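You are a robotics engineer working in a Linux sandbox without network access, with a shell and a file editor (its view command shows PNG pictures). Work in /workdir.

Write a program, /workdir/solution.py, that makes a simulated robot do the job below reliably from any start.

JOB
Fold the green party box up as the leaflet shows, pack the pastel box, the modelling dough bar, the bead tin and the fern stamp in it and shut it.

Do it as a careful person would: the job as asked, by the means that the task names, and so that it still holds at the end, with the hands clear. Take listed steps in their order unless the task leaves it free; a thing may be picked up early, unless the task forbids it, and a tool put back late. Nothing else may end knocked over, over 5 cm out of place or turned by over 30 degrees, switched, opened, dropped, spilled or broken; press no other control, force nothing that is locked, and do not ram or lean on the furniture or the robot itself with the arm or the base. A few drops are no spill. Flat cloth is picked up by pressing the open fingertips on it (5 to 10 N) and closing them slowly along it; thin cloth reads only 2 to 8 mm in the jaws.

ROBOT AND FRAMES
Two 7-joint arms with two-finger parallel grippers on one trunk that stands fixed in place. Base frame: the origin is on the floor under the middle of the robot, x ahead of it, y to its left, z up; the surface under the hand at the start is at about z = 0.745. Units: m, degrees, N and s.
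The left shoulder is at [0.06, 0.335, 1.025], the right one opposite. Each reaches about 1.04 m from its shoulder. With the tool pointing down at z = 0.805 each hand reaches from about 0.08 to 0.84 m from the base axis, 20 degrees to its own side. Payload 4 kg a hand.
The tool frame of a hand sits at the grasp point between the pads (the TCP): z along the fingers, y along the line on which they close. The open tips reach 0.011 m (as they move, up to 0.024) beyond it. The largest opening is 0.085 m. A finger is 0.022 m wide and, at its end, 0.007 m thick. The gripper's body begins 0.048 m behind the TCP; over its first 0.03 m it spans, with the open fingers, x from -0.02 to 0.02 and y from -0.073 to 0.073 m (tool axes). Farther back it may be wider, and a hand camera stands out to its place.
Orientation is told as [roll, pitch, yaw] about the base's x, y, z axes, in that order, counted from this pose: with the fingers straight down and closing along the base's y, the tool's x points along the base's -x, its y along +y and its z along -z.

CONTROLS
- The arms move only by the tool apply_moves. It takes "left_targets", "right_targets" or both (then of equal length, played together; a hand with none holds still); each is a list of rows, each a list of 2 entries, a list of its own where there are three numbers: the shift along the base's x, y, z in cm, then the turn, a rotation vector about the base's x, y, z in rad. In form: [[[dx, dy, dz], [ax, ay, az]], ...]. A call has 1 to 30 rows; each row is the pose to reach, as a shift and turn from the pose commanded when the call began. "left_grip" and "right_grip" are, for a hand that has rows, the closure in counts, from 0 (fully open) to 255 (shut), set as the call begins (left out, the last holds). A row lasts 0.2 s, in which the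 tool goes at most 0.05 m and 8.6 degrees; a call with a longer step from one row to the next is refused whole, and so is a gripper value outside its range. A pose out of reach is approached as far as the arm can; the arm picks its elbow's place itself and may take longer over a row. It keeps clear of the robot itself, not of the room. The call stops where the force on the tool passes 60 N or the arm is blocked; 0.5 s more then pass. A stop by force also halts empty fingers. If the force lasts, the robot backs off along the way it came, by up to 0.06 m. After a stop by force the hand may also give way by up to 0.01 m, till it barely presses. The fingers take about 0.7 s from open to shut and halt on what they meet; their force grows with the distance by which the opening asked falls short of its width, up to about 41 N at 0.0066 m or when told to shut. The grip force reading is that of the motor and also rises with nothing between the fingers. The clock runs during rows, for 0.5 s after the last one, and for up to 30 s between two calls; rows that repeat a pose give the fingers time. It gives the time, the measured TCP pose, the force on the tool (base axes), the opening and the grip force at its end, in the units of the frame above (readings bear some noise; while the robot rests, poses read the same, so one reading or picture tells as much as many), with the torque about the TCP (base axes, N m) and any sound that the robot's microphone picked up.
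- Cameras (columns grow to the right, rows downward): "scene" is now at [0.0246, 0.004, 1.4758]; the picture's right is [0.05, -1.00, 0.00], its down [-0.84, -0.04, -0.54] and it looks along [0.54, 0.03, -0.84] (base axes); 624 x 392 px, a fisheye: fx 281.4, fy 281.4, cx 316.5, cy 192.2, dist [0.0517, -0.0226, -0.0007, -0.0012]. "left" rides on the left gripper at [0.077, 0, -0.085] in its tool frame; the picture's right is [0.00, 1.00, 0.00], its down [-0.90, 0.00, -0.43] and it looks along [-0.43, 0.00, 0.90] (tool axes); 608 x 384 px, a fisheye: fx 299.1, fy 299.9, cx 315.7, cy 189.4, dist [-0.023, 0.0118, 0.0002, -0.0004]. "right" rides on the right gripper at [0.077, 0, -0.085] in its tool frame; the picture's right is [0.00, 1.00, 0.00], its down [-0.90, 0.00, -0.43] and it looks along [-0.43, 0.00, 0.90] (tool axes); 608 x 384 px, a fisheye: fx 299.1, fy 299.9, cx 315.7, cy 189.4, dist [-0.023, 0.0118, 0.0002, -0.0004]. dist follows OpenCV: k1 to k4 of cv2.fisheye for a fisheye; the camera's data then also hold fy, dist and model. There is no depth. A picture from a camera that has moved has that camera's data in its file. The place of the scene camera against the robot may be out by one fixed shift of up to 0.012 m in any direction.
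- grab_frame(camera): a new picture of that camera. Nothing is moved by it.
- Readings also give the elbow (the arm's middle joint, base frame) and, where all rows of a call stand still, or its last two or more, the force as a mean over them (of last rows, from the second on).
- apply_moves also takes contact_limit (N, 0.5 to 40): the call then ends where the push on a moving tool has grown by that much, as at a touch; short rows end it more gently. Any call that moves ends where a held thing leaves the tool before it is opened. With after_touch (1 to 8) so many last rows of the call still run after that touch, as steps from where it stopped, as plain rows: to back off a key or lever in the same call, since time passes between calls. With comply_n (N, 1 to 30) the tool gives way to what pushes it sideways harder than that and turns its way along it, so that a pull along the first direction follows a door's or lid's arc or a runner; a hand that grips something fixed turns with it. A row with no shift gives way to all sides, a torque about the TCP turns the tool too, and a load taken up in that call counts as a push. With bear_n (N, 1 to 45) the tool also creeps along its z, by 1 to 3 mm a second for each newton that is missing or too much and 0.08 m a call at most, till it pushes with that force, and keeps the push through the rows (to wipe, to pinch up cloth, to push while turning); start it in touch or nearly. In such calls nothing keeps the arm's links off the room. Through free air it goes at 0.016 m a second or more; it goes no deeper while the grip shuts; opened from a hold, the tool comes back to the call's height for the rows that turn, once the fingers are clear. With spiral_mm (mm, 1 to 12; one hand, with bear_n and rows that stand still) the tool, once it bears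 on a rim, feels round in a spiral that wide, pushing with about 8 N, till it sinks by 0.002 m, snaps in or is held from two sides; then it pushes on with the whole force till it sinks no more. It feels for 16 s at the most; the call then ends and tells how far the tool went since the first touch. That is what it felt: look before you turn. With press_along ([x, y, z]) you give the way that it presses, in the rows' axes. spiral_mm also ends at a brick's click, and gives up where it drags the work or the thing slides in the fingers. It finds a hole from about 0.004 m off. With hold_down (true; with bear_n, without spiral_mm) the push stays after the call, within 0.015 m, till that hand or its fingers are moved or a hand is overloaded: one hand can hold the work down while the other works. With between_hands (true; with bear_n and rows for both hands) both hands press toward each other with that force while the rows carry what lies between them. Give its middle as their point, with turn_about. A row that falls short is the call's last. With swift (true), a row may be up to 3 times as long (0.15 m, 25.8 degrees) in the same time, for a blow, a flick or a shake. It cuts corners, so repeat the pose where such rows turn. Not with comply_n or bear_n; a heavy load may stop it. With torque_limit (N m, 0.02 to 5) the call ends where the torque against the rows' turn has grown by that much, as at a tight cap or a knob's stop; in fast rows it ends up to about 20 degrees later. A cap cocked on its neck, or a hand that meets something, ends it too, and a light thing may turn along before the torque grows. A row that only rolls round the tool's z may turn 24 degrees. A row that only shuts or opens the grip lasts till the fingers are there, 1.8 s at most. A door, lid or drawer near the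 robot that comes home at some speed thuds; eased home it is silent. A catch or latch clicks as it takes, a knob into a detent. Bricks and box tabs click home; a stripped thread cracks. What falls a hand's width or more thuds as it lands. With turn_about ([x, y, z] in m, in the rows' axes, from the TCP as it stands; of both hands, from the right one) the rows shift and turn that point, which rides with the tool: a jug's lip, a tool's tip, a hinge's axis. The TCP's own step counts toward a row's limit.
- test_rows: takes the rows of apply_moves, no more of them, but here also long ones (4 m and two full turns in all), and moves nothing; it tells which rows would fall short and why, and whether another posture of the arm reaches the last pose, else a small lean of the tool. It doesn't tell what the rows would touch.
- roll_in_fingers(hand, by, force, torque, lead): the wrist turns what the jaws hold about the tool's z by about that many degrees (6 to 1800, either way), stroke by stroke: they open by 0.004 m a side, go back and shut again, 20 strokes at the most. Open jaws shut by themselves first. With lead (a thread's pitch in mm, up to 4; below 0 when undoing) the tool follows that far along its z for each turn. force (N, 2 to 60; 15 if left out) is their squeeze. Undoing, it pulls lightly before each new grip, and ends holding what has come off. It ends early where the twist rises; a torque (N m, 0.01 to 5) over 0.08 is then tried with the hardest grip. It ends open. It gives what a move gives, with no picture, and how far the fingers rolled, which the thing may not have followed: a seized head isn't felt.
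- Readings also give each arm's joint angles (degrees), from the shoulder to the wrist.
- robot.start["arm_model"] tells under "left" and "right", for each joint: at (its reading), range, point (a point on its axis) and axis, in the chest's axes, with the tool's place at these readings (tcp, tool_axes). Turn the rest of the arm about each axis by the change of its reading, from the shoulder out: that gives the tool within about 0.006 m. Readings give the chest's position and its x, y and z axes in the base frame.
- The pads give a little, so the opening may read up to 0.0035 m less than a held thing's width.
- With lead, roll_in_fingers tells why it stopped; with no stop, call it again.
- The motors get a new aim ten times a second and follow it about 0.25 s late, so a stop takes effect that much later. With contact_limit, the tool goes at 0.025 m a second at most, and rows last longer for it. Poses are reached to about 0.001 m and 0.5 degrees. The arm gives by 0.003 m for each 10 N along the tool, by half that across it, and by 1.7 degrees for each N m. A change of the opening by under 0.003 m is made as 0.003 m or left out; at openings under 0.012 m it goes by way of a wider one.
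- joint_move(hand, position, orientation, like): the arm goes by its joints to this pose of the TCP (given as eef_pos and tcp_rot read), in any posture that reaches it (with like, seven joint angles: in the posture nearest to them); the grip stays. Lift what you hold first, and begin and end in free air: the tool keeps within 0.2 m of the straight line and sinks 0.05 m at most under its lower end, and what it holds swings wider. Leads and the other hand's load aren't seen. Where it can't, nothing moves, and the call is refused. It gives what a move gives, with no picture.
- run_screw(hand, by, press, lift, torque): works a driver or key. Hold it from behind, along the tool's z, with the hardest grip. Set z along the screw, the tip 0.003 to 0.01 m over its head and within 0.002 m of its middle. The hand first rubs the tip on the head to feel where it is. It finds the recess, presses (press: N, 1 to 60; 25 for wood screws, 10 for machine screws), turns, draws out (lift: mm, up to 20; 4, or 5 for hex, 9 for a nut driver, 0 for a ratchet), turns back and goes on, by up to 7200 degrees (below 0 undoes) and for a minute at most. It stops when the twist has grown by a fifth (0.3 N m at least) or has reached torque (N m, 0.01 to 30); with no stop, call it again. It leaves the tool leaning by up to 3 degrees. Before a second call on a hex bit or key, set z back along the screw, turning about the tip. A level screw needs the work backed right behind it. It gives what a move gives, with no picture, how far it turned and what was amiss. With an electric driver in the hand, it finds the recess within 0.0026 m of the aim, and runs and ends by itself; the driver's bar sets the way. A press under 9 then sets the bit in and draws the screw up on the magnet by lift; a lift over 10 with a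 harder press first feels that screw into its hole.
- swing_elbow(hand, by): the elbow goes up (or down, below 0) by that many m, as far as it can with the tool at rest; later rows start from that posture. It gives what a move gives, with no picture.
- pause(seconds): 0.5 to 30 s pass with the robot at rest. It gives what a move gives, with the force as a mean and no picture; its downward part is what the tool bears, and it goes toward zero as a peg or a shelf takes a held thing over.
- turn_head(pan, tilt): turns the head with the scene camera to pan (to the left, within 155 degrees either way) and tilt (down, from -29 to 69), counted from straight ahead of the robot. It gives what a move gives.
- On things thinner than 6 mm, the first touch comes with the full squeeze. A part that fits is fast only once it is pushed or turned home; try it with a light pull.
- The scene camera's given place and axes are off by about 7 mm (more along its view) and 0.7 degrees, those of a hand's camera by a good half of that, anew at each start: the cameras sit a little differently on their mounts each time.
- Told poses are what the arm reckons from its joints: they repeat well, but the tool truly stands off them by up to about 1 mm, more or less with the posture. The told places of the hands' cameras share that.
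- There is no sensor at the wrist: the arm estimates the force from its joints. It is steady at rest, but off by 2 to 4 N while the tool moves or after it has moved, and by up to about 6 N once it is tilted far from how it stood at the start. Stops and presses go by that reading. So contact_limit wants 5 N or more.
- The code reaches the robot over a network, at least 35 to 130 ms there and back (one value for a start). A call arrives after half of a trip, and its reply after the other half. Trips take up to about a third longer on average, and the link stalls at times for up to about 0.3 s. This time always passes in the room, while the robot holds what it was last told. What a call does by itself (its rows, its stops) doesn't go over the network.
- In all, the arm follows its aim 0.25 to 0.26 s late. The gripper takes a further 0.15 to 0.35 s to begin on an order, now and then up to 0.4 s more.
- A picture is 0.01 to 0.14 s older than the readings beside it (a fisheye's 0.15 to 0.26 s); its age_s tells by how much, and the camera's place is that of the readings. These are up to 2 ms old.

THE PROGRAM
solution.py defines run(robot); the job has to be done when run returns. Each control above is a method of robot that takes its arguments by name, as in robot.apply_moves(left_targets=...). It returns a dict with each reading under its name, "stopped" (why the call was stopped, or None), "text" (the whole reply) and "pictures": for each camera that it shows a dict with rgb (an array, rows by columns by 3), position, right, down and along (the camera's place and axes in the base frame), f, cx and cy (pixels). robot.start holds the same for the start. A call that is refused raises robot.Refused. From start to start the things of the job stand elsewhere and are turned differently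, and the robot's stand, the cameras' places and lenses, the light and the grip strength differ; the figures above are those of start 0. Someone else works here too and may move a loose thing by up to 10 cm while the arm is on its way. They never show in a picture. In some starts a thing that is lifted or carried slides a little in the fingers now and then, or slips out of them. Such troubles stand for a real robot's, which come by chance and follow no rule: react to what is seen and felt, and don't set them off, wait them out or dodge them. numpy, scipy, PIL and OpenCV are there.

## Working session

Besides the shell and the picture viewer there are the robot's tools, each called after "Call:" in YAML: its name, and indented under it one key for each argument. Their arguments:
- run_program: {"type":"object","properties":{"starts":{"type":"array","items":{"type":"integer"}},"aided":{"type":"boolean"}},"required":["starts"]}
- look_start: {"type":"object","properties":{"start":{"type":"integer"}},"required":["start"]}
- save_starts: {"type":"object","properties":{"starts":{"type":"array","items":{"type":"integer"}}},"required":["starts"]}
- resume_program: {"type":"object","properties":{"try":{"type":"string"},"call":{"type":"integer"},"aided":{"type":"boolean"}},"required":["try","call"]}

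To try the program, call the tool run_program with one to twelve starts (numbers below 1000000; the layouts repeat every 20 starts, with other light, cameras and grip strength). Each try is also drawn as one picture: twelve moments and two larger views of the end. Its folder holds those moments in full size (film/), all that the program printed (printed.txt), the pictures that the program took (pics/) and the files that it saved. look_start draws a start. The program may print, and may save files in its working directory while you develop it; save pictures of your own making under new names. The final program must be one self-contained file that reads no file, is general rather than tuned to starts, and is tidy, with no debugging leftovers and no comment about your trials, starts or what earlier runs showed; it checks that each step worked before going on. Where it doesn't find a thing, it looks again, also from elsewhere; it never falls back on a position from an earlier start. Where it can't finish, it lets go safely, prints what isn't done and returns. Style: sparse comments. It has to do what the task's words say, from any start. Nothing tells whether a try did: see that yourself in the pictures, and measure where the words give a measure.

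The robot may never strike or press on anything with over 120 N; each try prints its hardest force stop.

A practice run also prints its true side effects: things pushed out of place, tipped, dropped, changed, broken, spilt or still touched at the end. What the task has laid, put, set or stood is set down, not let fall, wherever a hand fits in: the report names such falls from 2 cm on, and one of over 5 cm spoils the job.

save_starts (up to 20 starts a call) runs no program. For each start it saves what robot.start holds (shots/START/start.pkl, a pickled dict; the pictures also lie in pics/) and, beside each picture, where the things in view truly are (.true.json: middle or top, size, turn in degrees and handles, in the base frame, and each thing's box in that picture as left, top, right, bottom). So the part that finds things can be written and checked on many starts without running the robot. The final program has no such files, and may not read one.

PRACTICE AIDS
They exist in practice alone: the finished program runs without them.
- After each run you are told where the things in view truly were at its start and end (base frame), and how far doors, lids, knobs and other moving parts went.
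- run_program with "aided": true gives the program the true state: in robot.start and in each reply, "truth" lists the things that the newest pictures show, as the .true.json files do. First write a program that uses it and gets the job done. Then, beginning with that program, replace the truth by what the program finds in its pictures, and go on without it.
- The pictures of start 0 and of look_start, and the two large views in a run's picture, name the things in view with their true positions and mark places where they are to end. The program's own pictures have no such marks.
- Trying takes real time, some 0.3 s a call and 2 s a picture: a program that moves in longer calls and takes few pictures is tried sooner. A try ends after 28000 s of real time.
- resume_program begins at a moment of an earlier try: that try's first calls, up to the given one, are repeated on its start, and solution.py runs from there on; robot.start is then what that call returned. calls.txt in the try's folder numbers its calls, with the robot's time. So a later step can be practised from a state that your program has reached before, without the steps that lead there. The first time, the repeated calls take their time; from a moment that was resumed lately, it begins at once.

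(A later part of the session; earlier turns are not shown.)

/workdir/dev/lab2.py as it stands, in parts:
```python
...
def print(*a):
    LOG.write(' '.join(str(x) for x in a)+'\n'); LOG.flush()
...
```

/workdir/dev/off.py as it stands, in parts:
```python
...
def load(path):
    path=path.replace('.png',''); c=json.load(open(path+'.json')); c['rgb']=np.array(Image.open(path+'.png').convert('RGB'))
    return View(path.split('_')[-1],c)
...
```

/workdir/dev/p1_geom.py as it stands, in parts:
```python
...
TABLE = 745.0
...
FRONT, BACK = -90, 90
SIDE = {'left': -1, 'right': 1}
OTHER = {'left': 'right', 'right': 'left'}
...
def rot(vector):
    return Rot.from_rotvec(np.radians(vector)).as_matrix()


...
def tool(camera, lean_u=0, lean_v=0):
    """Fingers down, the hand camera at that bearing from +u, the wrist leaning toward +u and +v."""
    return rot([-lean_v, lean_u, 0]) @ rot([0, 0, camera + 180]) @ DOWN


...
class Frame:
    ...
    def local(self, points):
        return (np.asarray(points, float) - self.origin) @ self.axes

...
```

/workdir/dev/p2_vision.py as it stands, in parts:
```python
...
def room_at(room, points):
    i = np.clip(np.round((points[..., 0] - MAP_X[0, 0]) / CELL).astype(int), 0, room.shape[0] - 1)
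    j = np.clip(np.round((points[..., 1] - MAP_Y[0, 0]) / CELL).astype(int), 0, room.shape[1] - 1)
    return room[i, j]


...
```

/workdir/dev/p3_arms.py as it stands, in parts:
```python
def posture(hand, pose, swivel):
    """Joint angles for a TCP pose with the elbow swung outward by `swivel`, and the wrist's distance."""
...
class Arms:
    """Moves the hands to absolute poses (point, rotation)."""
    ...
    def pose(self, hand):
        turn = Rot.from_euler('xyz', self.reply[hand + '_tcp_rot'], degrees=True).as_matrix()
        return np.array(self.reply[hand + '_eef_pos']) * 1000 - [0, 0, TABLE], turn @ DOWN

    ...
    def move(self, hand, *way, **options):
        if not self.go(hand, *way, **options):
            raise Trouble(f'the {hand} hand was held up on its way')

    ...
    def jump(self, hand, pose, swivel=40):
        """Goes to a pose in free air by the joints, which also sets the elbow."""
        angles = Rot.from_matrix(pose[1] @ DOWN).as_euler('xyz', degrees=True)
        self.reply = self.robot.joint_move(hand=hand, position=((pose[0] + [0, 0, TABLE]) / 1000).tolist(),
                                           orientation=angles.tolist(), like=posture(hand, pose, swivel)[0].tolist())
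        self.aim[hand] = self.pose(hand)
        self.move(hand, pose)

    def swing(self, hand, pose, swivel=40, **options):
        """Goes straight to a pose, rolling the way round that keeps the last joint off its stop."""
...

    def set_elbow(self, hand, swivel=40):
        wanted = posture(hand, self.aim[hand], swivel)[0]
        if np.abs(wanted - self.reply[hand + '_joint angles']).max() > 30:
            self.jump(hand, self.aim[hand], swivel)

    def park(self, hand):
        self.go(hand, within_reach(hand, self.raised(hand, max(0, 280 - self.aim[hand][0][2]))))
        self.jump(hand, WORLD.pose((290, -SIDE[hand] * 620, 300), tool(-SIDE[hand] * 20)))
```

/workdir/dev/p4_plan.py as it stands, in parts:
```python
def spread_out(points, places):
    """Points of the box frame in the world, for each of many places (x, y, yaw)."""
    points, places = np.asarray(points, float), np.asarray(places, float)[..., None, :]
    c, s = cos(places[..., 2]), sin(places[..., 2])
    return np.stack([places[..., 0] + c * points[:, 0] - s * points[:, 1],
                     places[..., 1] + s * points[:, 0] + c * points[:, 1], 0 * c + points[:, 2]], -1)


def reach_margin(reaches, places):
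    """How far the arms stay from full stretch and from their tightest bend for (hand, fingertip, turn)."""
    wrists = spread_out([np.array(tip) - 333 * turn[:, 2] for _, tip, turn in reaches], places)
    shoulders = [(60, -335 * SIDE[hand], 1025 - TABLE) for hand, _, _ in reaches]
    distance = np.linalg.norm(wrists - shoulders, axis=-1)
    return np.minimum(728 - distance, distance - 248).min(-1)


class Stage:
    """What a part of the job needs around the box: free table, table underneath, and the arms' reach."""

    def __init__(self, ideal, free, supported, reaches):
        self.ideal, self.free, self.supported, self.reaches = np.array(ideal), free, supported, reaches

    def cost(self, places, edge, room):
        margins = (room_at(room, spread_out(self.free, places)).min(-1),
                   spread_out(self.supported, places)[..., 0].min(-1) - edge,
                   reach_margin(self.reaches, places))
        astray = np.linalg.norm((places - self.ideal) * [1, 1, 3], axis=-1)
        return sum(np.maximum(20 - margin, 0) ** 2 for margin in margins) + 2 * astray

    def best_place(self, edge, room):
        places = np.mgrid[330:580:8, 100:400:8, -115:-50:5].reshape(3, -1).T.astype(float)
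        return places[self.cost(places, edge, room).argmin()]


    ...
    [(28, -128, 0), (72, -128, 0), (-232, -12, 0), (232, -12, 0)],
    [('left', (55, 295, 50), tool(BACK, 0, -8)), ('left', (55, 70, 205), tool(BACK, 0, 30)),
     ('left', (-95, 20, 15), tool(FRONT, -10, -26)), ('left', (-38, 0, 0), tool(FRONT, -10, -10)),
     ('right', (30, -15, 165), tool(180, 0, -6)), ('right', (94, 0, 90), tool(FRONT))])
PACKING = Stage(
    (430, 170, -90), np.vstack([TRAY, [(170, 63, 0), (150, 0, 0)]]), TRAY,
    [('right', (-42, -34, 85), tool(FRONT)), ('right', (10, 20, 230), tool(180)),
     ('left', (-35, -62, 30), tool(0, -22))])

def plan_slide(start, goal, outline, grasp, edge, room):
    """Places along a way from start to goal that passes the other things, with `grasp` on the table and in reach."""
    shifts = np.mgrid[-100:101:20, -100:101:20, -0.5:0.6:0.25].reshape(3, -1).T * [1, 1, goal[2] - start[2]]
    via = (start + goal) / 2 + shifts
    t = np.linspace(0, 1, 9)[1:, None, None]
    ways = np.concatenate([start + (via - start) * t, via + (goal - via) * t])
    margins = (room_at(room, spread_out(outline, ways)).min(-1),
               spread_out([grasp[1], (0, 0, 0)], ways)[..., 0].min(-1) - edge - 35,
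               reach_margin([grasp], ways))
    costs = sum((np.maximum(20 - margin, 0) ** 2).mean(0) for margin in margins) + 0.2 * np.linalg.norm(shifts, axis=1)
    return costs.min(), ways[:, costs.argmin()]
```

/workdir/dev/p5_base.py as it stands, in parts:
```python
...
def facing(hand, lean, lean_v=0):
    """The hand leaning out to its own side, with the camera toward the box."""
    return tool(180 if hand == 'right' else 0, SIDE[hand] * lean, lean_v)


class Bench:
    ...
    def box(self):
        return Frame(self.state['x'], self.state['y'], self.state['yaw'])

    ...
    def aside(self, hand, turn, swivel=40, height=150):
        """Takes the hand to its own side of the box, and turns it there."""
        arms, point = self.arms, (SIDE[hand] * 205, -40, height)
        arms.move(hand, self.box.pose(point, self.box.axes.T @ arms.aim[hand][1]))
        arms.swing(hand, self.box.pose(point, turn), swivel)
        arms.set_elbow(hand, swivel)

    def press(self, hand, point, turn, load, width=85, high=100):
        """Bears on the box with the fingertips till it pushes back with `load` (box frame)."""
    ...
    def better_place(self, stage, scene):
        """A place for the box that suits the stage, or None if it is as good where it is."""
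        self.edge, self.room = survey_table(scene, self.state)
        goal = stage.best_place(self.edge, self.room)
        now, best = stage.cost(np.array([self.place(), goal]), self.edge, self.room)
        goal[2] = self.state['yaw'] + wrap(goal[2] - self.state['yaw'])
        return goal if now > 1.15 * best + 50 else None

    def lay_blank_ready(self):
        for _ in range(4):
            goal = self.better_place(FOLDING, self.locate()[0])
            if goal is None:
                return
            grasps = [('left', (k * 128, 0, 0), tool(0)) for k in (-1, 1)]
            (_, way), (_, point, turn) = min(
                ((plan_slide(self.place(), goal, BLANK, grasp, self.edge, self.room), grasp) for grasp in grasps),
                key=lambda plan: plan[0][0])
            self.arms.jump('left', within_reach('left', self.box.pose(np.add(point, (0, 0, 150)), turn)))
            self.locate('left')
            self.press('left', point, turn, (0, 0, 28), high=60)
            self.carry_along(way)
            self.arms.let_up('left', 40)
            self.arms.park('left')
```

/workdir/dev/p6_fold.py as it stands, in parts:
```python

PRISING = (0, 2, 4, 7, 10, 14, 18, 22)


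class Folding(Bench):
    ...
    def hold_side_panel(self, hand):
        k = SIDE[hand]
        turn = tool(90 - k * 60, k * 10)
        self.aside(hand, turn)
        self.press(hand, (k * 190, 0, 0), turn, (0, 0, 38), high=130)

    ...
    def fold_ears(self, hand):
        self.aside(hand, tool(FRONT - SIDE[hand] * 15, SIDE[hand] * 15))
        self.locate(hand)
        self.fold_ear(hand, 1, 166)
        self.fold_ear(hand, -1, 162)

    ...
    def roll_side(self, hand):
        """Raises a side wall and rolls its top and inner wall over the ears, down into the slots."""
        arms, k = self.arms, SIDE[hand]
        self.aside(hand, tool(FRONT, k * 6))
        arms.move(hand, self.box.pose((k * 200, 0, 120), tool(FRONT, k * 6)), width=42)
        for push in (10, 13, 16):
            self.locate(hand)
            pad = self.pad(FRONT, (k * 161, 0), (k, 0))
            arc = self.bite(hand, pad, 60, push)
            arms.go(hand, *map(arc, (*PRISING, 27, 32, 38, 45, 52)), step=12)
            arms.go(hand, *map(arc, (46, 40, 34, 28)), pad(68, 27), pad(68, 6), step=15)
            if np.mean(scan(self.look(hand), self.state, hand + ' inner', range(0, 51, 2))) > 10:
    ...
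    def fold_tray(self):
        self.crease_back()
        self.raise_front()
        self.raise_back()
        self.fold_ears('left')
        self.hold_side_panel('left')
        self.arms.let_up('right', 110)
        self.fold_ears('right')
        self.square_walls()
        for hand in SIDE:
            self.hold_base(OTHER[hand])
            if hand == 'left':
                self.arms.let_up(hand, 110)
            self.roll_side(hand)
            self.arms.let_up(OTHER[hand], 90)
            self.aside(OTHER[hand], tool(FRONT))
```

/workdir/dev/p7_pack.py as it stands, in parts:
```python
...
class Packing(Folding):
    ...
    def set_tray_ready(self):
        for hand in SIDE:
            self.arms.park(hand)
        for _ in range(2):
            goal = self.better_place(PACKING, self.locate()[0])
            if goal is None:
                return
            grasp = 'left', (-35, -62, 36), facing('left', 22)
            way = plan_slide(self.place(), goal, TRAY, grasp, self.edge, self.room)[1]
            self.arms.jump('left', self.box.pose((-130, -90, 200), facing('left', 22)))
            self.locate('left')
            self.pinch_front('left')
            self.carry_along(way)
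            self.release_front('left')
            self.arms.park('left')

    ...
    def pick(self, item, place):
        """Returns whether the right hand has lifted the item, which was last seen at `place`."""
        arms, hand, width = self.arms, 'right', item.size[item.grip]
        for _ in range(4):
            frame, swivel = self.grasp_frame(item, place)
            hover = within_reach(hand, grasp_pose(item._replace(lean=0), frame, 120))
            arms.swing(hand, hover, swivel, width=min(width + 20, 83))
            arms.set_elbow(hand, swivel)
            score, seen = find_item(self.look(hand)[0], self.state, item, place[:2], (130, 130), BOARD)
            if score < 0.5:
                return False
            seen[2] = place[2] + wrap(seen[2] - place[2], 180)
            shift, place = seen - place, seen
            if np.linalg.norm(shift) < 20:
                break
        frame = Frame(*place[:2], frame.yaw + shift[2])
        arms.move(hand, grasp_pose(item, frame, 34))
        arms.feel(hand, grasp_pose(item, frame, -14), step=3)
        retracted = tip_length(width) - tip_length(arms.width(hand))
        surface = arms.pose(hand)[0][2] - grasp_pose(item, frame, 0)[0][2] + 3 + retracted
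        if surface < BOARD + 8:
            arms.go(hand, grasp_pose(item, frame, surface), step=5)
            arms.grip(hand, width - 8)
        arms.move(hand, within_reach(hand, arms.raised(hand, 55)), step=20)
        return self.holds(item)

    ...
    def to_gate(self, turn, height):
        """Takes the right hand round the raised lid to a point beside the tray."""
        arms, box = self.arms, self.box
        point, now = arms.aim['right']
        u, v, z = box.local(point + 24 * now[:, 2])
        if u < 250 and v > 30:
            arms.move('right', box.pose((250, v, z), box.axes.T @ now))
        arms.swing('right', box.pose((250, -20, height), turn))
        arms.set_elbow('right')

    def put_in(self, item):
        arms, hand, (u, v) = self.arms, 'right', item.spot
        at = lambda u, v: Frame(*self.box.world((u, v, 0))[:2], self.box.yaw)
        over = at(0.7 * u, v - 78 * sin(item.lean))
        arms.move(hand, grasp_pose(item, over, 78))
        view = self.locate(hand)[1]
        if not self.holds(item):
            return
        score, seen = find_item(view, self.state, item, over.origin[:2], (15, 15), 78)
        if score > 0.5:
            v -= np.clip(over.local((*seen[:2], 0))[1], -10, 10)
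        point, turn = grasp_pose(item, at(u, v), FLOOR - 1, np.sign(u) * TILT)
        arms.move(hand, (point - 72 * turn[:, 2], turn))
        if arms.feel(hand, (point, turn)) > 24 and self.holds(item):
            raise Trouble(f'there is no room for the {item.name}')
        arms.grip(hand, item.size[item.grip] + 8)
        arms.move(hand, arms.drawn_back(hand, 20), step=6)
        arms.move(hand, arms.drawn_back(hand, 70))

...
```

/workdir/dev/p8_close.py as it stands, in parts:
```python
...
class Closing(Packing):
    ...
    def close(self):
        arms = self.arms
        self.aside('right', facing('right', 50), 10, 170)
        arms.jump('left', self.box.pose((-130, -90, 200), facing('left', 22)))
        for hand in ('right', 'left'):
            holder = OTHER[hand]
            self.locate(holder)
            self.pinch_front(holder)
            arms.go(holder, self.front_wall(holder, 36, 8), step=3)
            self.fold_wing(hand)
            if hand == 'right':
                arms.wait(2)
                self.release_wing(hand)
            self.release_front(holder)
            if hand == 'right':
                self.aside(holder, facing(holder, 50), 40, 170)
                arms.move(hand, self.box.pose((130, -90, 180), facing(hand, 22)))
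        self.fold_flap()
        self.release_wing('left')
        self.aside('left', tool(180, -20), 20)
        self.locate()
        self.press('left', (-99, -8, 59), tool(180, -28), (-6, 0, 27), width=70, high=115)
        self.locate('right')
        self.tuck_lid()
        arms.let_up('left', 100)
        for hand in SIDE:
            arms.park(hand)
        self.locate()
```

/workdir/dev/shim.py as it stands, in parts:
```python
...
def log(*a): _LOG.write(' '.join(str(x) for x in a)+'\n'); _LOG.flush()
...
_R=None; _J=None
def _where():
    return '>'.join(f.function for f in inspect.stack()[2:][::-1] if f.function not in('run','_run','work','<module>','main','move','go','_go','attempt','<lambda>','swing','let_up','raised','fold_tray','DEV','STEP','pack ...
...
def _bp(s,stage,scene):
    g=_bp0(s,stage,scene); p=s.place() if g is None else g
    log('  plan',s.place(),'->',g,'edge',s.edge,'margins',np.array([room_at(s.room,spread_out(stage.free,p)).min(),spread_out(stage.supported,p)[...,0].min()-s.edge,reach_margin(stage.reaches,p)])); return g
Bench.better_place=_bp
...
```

```bash
cd /workdir; ls runs | tail -12; ls dev
```

```text
048_start5
048_start6
049_start12
049_start19
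050_start12
050_start19
051_start12
052_start12
053_start19
054_start19
055_start19
056_start19
_resume.py
base0.py
cal048.pkl
cam.py
geo.py
grip.py
iksim.py
kin.py
lab.py
lab2.py
layouts.json
layouts.py
off.py
ortho.npy
ortho.py
p1_geom.py
p2_vision.py
p3_arms.py
p4_plan.py
p5_base.py
p6_fold.py
p7_pack.py
p8_close.py
p9_run.py
shim.py
steps.py
steps_prefold.py
steps_v1.py
t_cal.py
t_items.py
t_outline.py
t_plan.py
t_reach.py
t_search.py
tops.py
x.py
x_survey.py
```

```bash
cd /workdir && cat dev/t_reach.py dev/off.py; ./V 056 | tail -75
```

```text
exec(open('/workdir/dev/off.py').read())
import re,collections
def ops(run,keep):
    G=collections.OrderedDict()
    for w,h,way,_ in pickle.load(open(f'/workdir/runs/{run}/poses.pkl','rb')):
        w=re.sub('DEV>|STEP>|>grip|>bite|>press|>feel','',w)
        if re.search('park|jump|viewpoint|lay_blank|set_tray|pick|to_gate',w) or not re.search(keep,w): continue
        G.setdefault((w.split('>')[-1] if 'aside' not in w else w,h),[]).extend(way)
    return G
def table(G,places,sw=40):
    print(' '*34,*['%-17s'%str(p).replace(' ','') for p in places])
    for (w,h),way in G.items():
        out=[]
        for pl in places:
            F=Frame(*pl); Q=[posture(h,F.pose(p,R,(0,0,0)),sw) for p,R in way[::2]+way[-1:]]; q=np.array([a for a,_ in Q]); d=np.array([b for _,b in Q])
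            f=[]
            if d.max()>715: f.append('far%.0f'%d.max())
            if d.min()<270: f.append('near%.0f'%d.min())
            if np.abs(q[:,6]).max()>155: f.append('q7:%.0f'%np.abs(q[:,6]).max())
            if q[:,5].max()>108: f.append('q6:%.0f'%q[:,5].max())
            if q[:,5].min()<15: f.append('sing%.0f'%q[:,5].min())
            out.append('%-17s'%','.join(f))
        if any(o.strip() for o in out): print('%-32s'%w[-32:],h[0].upper(),*out)
import glob,json,pickle,time,sys
from PIL import Image
exec(''.join(open(f).read() for f in sorted(glob.glob('/workdir/dev/p[0-8]_*.py'))))
np.set_printoptions(precision=1, suppress=True, linewidth=220)
def load(path):
    path=path.replace('.png',''); c=json.load(open(path+'.json')); c['rgb']=np.array(Image.open(path+'.png').convert('RGB'))
    return View(path.split('_')[-1],c)
def views(run): return [load(f) for f in sorted(glob.glob(f'/workdir/runs/{run}/pics/*.png'))]
def grid(ims,cols,path='/workdir/pics/a.png'):
    h=max(i.shape[0] for i in ims); w=max(i.shape[1] for i in ims); W=np.zeros((h*((len(ims)+cols-1)//cols),w*cols,3),np.uint8)
    for k,i in enumerate(ims): W[h*(k//cols):h*(k//cols)+i.shape[0],w*(k%cols):w*(k%cols)+i.shape[1]]=np.clip(i,0,255)
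    Image.fromarray(W).save(path)
def overlay(v,st,z=1,crop=False):
    (o,p,t,n),vis=match_edges(v,st,2.5); px=silhouette(v,st)[1]
    im=cv2.resize(v.rgb,None,fx=z,fy=z,interpolation=cv2.INTER_CUBIC).clip(0,255).astype(np.uint8).copy()
    for q in px: cv2.circle(im,tuple(np.round((q+.5)*z-.5).astype(int).tolist()),0,(255,255,0),-1)
    for q in t: cv2.circle(im,tuple(np.round((q+.5)*z-.5).astype(int).tolist()),0 if z<2 else 1,(255,0,255),-1)
    if crop:
        a=np.maximum(((px.min(0)-15)*z).astype(int),0); b=((px.max(0)+15)*z).astype(int); im=im[a[1]:b[1],a[0]:b[0]]
    return im
def mnt(st,c): return np.array([st[c,i] for i in range(6)])Traceback (most recent call last):
  File "<stdin>", line 2, in <module>
IndexError: list index out of range
```

```bash
cd /workdir && python3 - <<'P'
import re
def sub(f,a,b,n=1):
    s=open(f).read(); assert s.count(a)>=1,(f,a); open(f,'w').write(s.replace(a,b) if n==0 else s.replace(a,b,n))
sub('dev/p3_arms.py','''    def set_elbow(self, hand, swivel=40):
        wanted = posture(hand, self.aim[hand], swivel)[0]
        if np.abs(wanted - self.reply[hand + '_joint angles']).max() > 30:
            self.jump(hand, self.aim[hand], swivel)
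''','''    def settle(self, hand, pose, swivel=40):
        """Goes to a pose close by, by the joints if the arm's posture is far from the one wanted."""
        joints = self.reply[hand + '_joint angles']
        if joints[5] < 0:
            self.park(hand)
        if np.abs(posture(hand, pose, swivel)[0] - joints).max() > 25:
            self.jump(hand, pose, swivel)
        else:
            self.move(hand, pose)
''')
sub('dev/p5_base.py','''        arms.swing(hand, self.box.pose(point, turn), swivel)
        arms.set_elbow(hand, swivel)
''','''        arms.settle(hand, self.box.pose(point, turn), swivel)
''')
sub('dev/p5_base.py','now > 1.15 * best + 50','now > 1.3 * best + 90')
sub('dev/p7_pack.py','arms.set_elbow(hand, swivel)','arms.settle(hand, hover, swivel)')
sub('dev/p7_pack.py','''        arms.swing('right', box.pose((250, -20, height), turn))
        arms.set_elbow('right')
''','''        arms.swing('right', box.pose((250, -20, height), turn))
''')
sub('dev/p7_pack.py','''            v -= np.clip(over.local((*seen[:2], 0))[1], -10, 10)
''','''            slid = over.local((*seen[:2], 0))[1]
            v -= np.clip(slid - np.clip(slid, -4, 2), -10, 10)
''')
sub('dev/p6_fold.py','''        self.aside(hand, turn)
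        self.press(hand, (k * 190''','''        self.aside(hand, turn, ELBOW[hand] - 30)
        self.press(hand, (k * 190''')
sub('dev/p6_fold.py','PRISING = (0, 2, 4, 7, 10, 14, 18, 22)\n',"PRISING = (0, 2, 4, 7, 10, 14, 18, 22)\nELBOW = {'left': 75, 'right': 60}  # swivels that keep the wrists bent while they work on the tray\n")
sub('dev/p6_fold.py','SIDE[hand] * 15, SIDE[hand] * 15))','SIDE[hand] * 15, SIDE[hand] * 15), ELBOW[hand])')
sub('dev/p6_fold.py','''        self.aside(hand, turn)
        self.press(hand, (k * 38''','''        self.aside(hand, turn, 60)
        self.press(hand, (k * 38''')
sub('dev/p6_fold.py','self.aside(hand, tool(FRONT, k * 6))','self.aside(hand, tool(FRONT, k * 6), ELBOW[hand])')
sub('dev/p6_fold.py','self.aside(OTHER[hand], tool(FRONT))','self.aside(OTHER[hand], tool(FRONT), ELBOW[OTHER[hand]])')
s=open('dev/p4_plan.py').read()
a=s.index('def reach_margin'); b=s.index('class Stage')
s=s[:a]+'''def reach_margin(wrists, places):
    """How far the arms stay from full stretch and from their tightest bend for these (hand, wrist point)."""
    shoulders = [(60, -335 * SIDE[hand], 1025 - TABLE) for hand, _ in wrists]
    distance = np.linalg.norm(spread_out([point for _, point in wrists], places) - shoulders, axis=-1)
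    return np.minimum(728 - distance, distance - 240).min(-1)


'''+s[b:]
s=s.replace('supported, reaches):','supported, wrists):').replace('self.reaches = np.array(ideal), free, supported, reaches','self.wrists = np.array(ideal), free, supported, wrists').replace('self.reaches','self.wrists')
a=s.index("    [('left', (55, 295, 50)"); b=s.index('PACKING =')
s=s[:a]+'''    [('left', (55, 250, 380)), ('left', (55, 235, 493)), ('left', (-118, -107, 306)), ('left', (-176, -90, 312)),
     ('right', (30, -23, 494)), ('right', (94, 0, 423))])
'''+s[b:]
a=s.index("    [('right', (-42, -34, 85)"); b=s.index('def plan_slide')
s=s[:a]+'''    [('right', (-38, -28, 421)), ('right', (211, 132, 533)), ('right', (460, -40, 384)), ('left', (-160, -62, 345))])


'''+s[b:]
s=s.replace('''    margins = (room_at(room, spread_out(outline, ways)).min(-1),
               spread_out([grasp[1], (0, 0, 0)], ways)[..., 0].min(-1) - edge - 35,
               reach_margin([grasp], ways))''','''    tip, turn = grasp
    margins = (room_at(room, spread_out(outline, ways)).min(-1),
               spread_out([tip, (0, 0, 0)], ways)[..., 0].min(-1) - edge - 35,
               reach_margin([('left', tip - 333 * turn[:, 2])], ways))''')
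open('dev/p4_plan.py','w').write(s)
sub('dev/p5_base.py',"grasps = [('left', (k * 128, 0, 0), tool(0))","grasps = [((k * 128, 0, 0), tool(0))")
sub('dev/p5_base.py',"(_, way), (_, point, turn) = min(","(_, way), (point, turn) = min(")
sub('dev/p7_pack.py',"grasp = 'left', (-35, -62, 36)","grasp = (-35, -62, 36)")
sub('dev/shim.py','stage.reaches','stage.wrists')
P
sed -i 's/\*{sys.argv\[1\]}/*{sys.argv[1]}*/' V R
./V 056 | tail -62
```

```text
481 . R (425 145 10) F(-1 -1 2) w64 touch
482 . R (424 145 16) F(-0 0 -2) w64 
483 pack_item>pick>grip R (424 145 13) F(-0 0 -2) w44 
484 pack_item>pick R (425 145 67) F(-1 0 -2) w44 
486 pack_item>to_gate R (250 -20 86) F(0 -0 1) w44 
489 pack_item>put_in R (-31 -36 80) F(0 0 0) w44 lfe=90
492 LOCATE right 0.95 [424.8 172.1 -89.6] d(1,-1,-0.4) sd [0.1 0.4 0.1] lid=1 rbe=86 rfe=86 |
492 ITEM fern right 0.73 [388.9 199.1 90. ] true box[-29.1 -33.7 86. ] tilt0 err(2 -2 0)
493 pack_item>put_in R (-31 -36 80) F(-0 -0 -1) w44 d(1,-1,-0.4)
494 . R (-41 -36 24) F(1 0 0) w44 touch
495 pack_item>put_in>grip R (-40 -36 26) F(1 1 -0) w52 
496 pack_item>put_in R (-37 -37 45) F(-0 0 -0) w52 
497 . R (-25 -37 113) F(-0 0 0) w52 
498 pack_item>lies_inside R (1 -16 162) F(-1 0 0) w85 
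500 ITEM fern right 0.77 [388.8 209.6 90. ] true box[-39.1 -35.6 12. ] tilt0 err(1 -0 -1)
501 pack_item>lies_inside>to_gate R (251 -20 152) F(-1 -0 0) w85 
510 LOCATE left 0.95 [424.1 171.8 -90. ] d(1,-0,0.0) sd [0.2 0.2 0.2] lid=1 rbe=86 |
511 pinch_front L (-49 -62 71) F(-1 -2 2) w24 d(1,-0,0.0)
512 . L (-35 -62 37) F(-1 -2 2) w24 
513 pinch_front>grip L (-35 -62 36) F(-1 -1 1) w3 d(1,-1,0.0)
514 L (-35 -62 36) F(-2 -4 26) w3 
515 fold_wing R (120 116 107) F(-0 1 -1) w60 
516 . R (57 61 123) F(1 2 -1) w60 rw=139
517 fold_wing>grip R (54 61 121) F(1 1 1) w30 L=-5 rw=149
518 . R (53 61 120) F(-0 2 1) w8 d(1,-0,0.0) L=0 rw=172
520 release_wing>grip R (58 61 124) F(-1 1 -0) w64 rw=133
521 release_wing R (165 50 153) F(-2 1 -1) w64 rw=98
522 release_front L (-35 -63 36) F(-1 -2 2) w3 d(1,-2,0.0)
523 release_front>grip L (-35 -63 36) F(-1 -2 2) w24 
524 release_front L (-73 -63 130) F(1 0 -1) w24 
527 R (132 -89 186) F(-1 -0 1) w64 sw-4 n425 q[53, 17, 15, 112, -33, 42, 73]
530 LOCATE right 0.93 [421.9 170.8 -89.6] d(-0,0,-0.4) sd [0.2 0.2 0.2] lid=1 rbe=85 rw=100 |
531 pinch_front R (49 -63 70) F(-1 0 0) w24 d(-0,0,-0.4) sw-4 n457 q[53, 36, 8, 106, -43, 29, 79]
532 . R (35 -62 36) F(-1 0 1) w24 sw-2 n462 q[52, 40, 4, 105, -45, 25, 81]
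533 pinch_front>grip R (34 -62 35) F(-1 -0 1) w3 d(-0,-1,0.0) sw-2 n462 q[52, 40, 4, 105, -45, 25, 81]
534 R (34 -62 35) F(3 -3 15) w3 d(-1,-1,0.0) sw-2 n461 q[51, 40, 4, 105, -45, 24, 82]
535 fold_wing L (-120 116 107) F(-1 -1 2) w60 
536 . L (-57 61 123) F(-3 -1 1) w60 d(-0,0,-0.4) lw=138
537 fold_wing>grip L (-54 61 121) F(-2 -3 2) w30 L=-5 lw=148
538 . L (-53 61 121) F(-1 -1 2) w8 L=0 lw=172
539 release_front R (35 -62 35) F(-2 1 -0) w3 d(1,-1,-0.0) sw-1 n461 q[51, 40, 4, 105, -45, 24, 82]
540 release_front>grip R (35 -62 36) F(-1 1 -1) w24 d(1,1,0.7) sw-2 n461 q[51, 40, 4, 105, -45, 25, 82]
541 release_front R (73 -62 130) F(0 1 -0) w24 sw-5 n456 q[53, 28, 12, 106, -37, 37, 75]
542 fold_flap R (-11 88 219) F(0 1 1) w0 sw-6 n628 q[38, 44, 10, 65, -45, 67, 76]
543 . R (-10 22 180) F(-0 3 7) w0 d(1,0,-0.0) T=102 sw-4 n528 q[44, 34, 8, 90, -50, 43, 86]
544 . R (-10 42 248) F(-0 1 -1) w0 d(1,2,0.7) T=52 sw-6 n574 q[45, 32, 12, 80, -44, 55, 76]
545 release_wing>grip L (-59 61 124) F(-1 -1 1) w64 d(2,3,-0.0) lw=130
546 release_wing L (-165 50 154) F(1 -0 -1) w64 d(2,4,-0.4) lw=103
551 LOCATE 0.92 [426.1 170.2 -89.8] d(1,-0,-0.2) sd [0.6 0.5 0.4] lid=1 flap=50 lw=104 rbe=85 rw=100 |
556 press L (-98 -8 60) F(-6 -5 28) w73 d(1,-0,-0.2)
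559 LOCATE right 0.91 [426.1 170.1 -89.5] d(1,-0,-0.5) sd [0.5 0.4 0.2] lid=2 flap=53 lw=105 rbe=85 rw=100 |
560 tuck_lid R (-0 60 213) F(-1 1 1) w45 d(1,-0,-0.5) sw-10 n608 q[48, 38, 16, 70, -35, 61, 68]
562 . R (-1 -34 81) F(-0 -1 0) w46 d(1,-0,-0.1) L=67 T=110 sw-25 n483 q[93, 44, 38, 101, -7, 19, 31]
563 . R (0 -39 75) F(0 3 2) w62 T=103 sw-25 n481 q[93, 45, 38, 102, -7, 18, 30]
564 . R (-1 -52 52) F(0 2 6) w62 L=91 T=88 sw-13 n509 q[75, 43, 21, 95, -12, 28, 40]
565 . R (-1 -49 78) F(-0 0 -2) w62 sw-13 n516 q[75, 41, 21, 94, -11, 32, 40]
566 . R (-1 -49 178) F(-1 -0 0) w62 sw-14 n546 q[78, 33, 25, 87, -9, 46, 39]
567 STOP stopped in row 4 (left hand): the held thing left the tool; the commanded pose is now the measured one w 0.07 0.0 [0.3, 0.1, 0.9]
.568 L (-95 -8 75) F(1 -2 -1) w70 d(3,-0,-0.1)
.569 L (-94 -8 174) F(0 -1 0) w70 
573 park R (-0 -48 262) F(-0 1 -1) w62 sw-13 n584 q[77, 29, 26, 77, -6, 59, 38]
577 LOCATE 1.00 [425.9 168.3 -89.7] d(1,0,-0.3) sd [0.5 0.6 0.4] rbe=86 rfe=86 |
```

```bash
cd /workdir && python3 - <<'P'
def sub(f,a,b,n=1):
    s=open(f).read(); assert s.count(a)>=1,(f,a); open(f,'w').write(s.replace(a,b) if n==0 else s.replace(a,b,n))
sub('dev/p8_close.py',"facing('left', 22)))\n        for hand","facing('left', 22)), 55)\n        for hand")
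sub('dev/p8_close.py',"facing(holder, 50), 40, 170)","facing(holder, 50), 35, 170)")
sub('dev/p8_close.py',"""                arms.move(hand, self.box.pose((130, -90, 180), facing(hand, 22)))
""","""                arms.move(hand, self.box.pose((150, -90, 180), facing(hand, 22)))
                arms.settle(hand, arms.aim[hand], 52)
""")
open('dev/shim.py','a').write('''
def _fk(h,q):
    k=-SIDE[h]; A=Rot.from_euler('ZYZ',[-k*q[0],q[1],k*q[2]],degrees=True).as_matrix(); B=A@rot([0,q[3],0]); W=B@Rot.from_euler('ZYZ',[k*q[4],q[5],k*q[6]],degrees=True).as_matrix()
    return np.array([60,335*k,280])+420.8*A[:,2]+314.4*B[:,2]+333*W[:,2]
_jump0=Arms.jump
def _jump(s,h,pose,swivel=40):
    q0=np.array(s.reply[h+'_joint angles']); _jump0(s,h,pose,swivel); q1=np.array(s.reply[h+'_joint angles']); w=_where()
    if 'settle' in w:
        P=np.array([_fk(h,q0+(q1-q0)*t) for t in np.linspace(0,1,21)]); L=_J.box.local(P)
        log(_R.n,'SETTLE',w.split('>')[-4:-2],h[0].upper(),'tip u %.0f..%.0f v %.0f..%.0f z %.0f..%.0f'%tuple(x for i in range(3) for x in (L[:,i].min(),L[:,i].max())),'dq',np.round(q1-q0).astype(int))
Arms.jump=_jump
''')
P
sed -i "s/re.search('park|jump|viewpoint|aside',m\[2\])/re.search('park|jump|viewpoint|aside|settle',m[2])/" V
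./B && python3 -c "
import json
L=json.load(open('dev/layouts.json'))
print(type(L)); 
for k in (L if isinstance(L,dict) else range(len(L))): print(k,str(L[k])[:150])"
```

```text
1320 solution.py
<class 'dict'>
0 {'green party box': [[0.465, 0.229], -112.0], 'pastel box': [[0.576, -0.27], 160.0], 'modelling dough bar': [[0.492, -0.237], 153.0], 'bead tin': [[0.
1 {'green party box': [[0.525, 0.122], -31.0], 'pastel box': [[0.519, -0.328], -174.0], 'modelling dough bar': [[0.43, -0.336], 179.0], 'bead tin': [[0.
2 {'green party box': [[0.482, 0.126], -30.0], 'pastel box': [[0.468, -0.28], 52.0], 'modelling dough bar': [[0.525, -0.21], 45.0], 'bead tin': [[0.536,
3 {'green party box': [[0.486, 0.32], -170.0], 'pastel box': [[0.494, -0.185], 115.0], 'modelling dough bar': [[0.458, -0.102], 108.0], 'bead tin': [[0.
4 {'green party box': [[0.412, 0.331], -67.0], 'pastel box': [[0.579, -0.038], -141.0], 'modelling dough bar': [[0.508, -0.093], -148.0], 'bead tin': [[
5 {'green party box': [[0.573, 0.339], -87.0], 'pastel box': [[0.65, -0.081], -51.0], 'modelling dough bar': [[0.705, -0.153], -58.0], 'bead tin': [[0.5
6 {'green party box': [[0.497, 0.204], -79.0], 'pastel box': [[0.651, -0.175], -146.0], 'modelling dough bar': [[0.576, -0.223], -153.0], 'bead tin': [[
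7 {'green party box': [[0.538, 0.245], -124.0], 'pastel box': [[0.554, -0.205], -86.0], 'modelling dough bar': [[0.558, -0.295], -93.0], 'bead tin': [[0
8 {'green party box': [[0.525, 0.24], -97.0], 'pastel box': [[0.553, -0.14], 81.0], 'modelling dough bar': [[0.568, -0.051], 74.0], 'bead tin': [[0.643,
9 {'green party box': [[0.412, 0.221], -91.0], 'pastel box': [[0.488, -0.163], -135.0], 'modelling dough bar': [[0.423, -0.225], -142.0], 'bead tin': [[
10 {'green party box': [[0.398, 0.319], -59.0], 'pastel box': [[0.54, -0.073], -80.0], 'modelling dough bar': [[0.554, -0.162], -87.0], 'bead tin': [[0.4
11 {'green party box': [[0.397, 0.294], -100.0], 'pastel box': [[0.444, -0.101], -26.0], 'modelling dough bar': [[0.524, -0.142], -33.0], 'bead tin': [[0
12 {'green party box': [[0.413, 0.293], 1.0], 'pastel box': [[0.531, -0.136], -169.0], 'modelling dough bar': [[0.442, -0.153], -176.0], 'bead tin': [[0.
13 {'green party box': [[0.448, 0.198], -56.0], 'pastel box': [[0.336, -0.249], 100.0], 'modelling dough bar': [[0.322, -0.16], 93.0], 'bead tin': [[0.42
14 {'green party box': [[0.389, 0.16], -105.0], 'pastel box': [[0.598, -0.128], -114.0], 'modelling dough bar': [[0.56, -0.21], -121.0], 'bead tin': [[0.
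15 {'green party box': [[0.41, 0.113], -151.0], 'pastel box': [[0.534, -0.346], -161.0], 'modelling dough bar': [[0.449, -0.374], -168.0], 'bead tin': [[
16 {'green party box': [[0.521, 0.26], -128.0], 'pastel box': [[0.542, -0.228], -172.0], 'modelling dough bar': [[0.452, -0.24], -179.0], 'bead tin': [[0
17 {'green party box': [[0.392, 0.129], -85.0], 'pastel box': [[0.507, -0.208], -103.0], 'modelling dough bar': [[0.485, -0.296], -110.0], 'bead tin': [[
18 {'green party box': [[0.466, 0.207], -107.0], 'pastel box': [[0.543, -0.355], 162.0], 'modelling dough bar': [[0.458, -0.326], 155.0], 'bead tin': [[0
19 {'green party box': [[0.453, 0.192], -84.0], 'pastel box': [[0.511, -0.138], -13.0], 'modelling dough bar': [[0.599, -0.16], -20.0], 'bead tin': [[0.4
```

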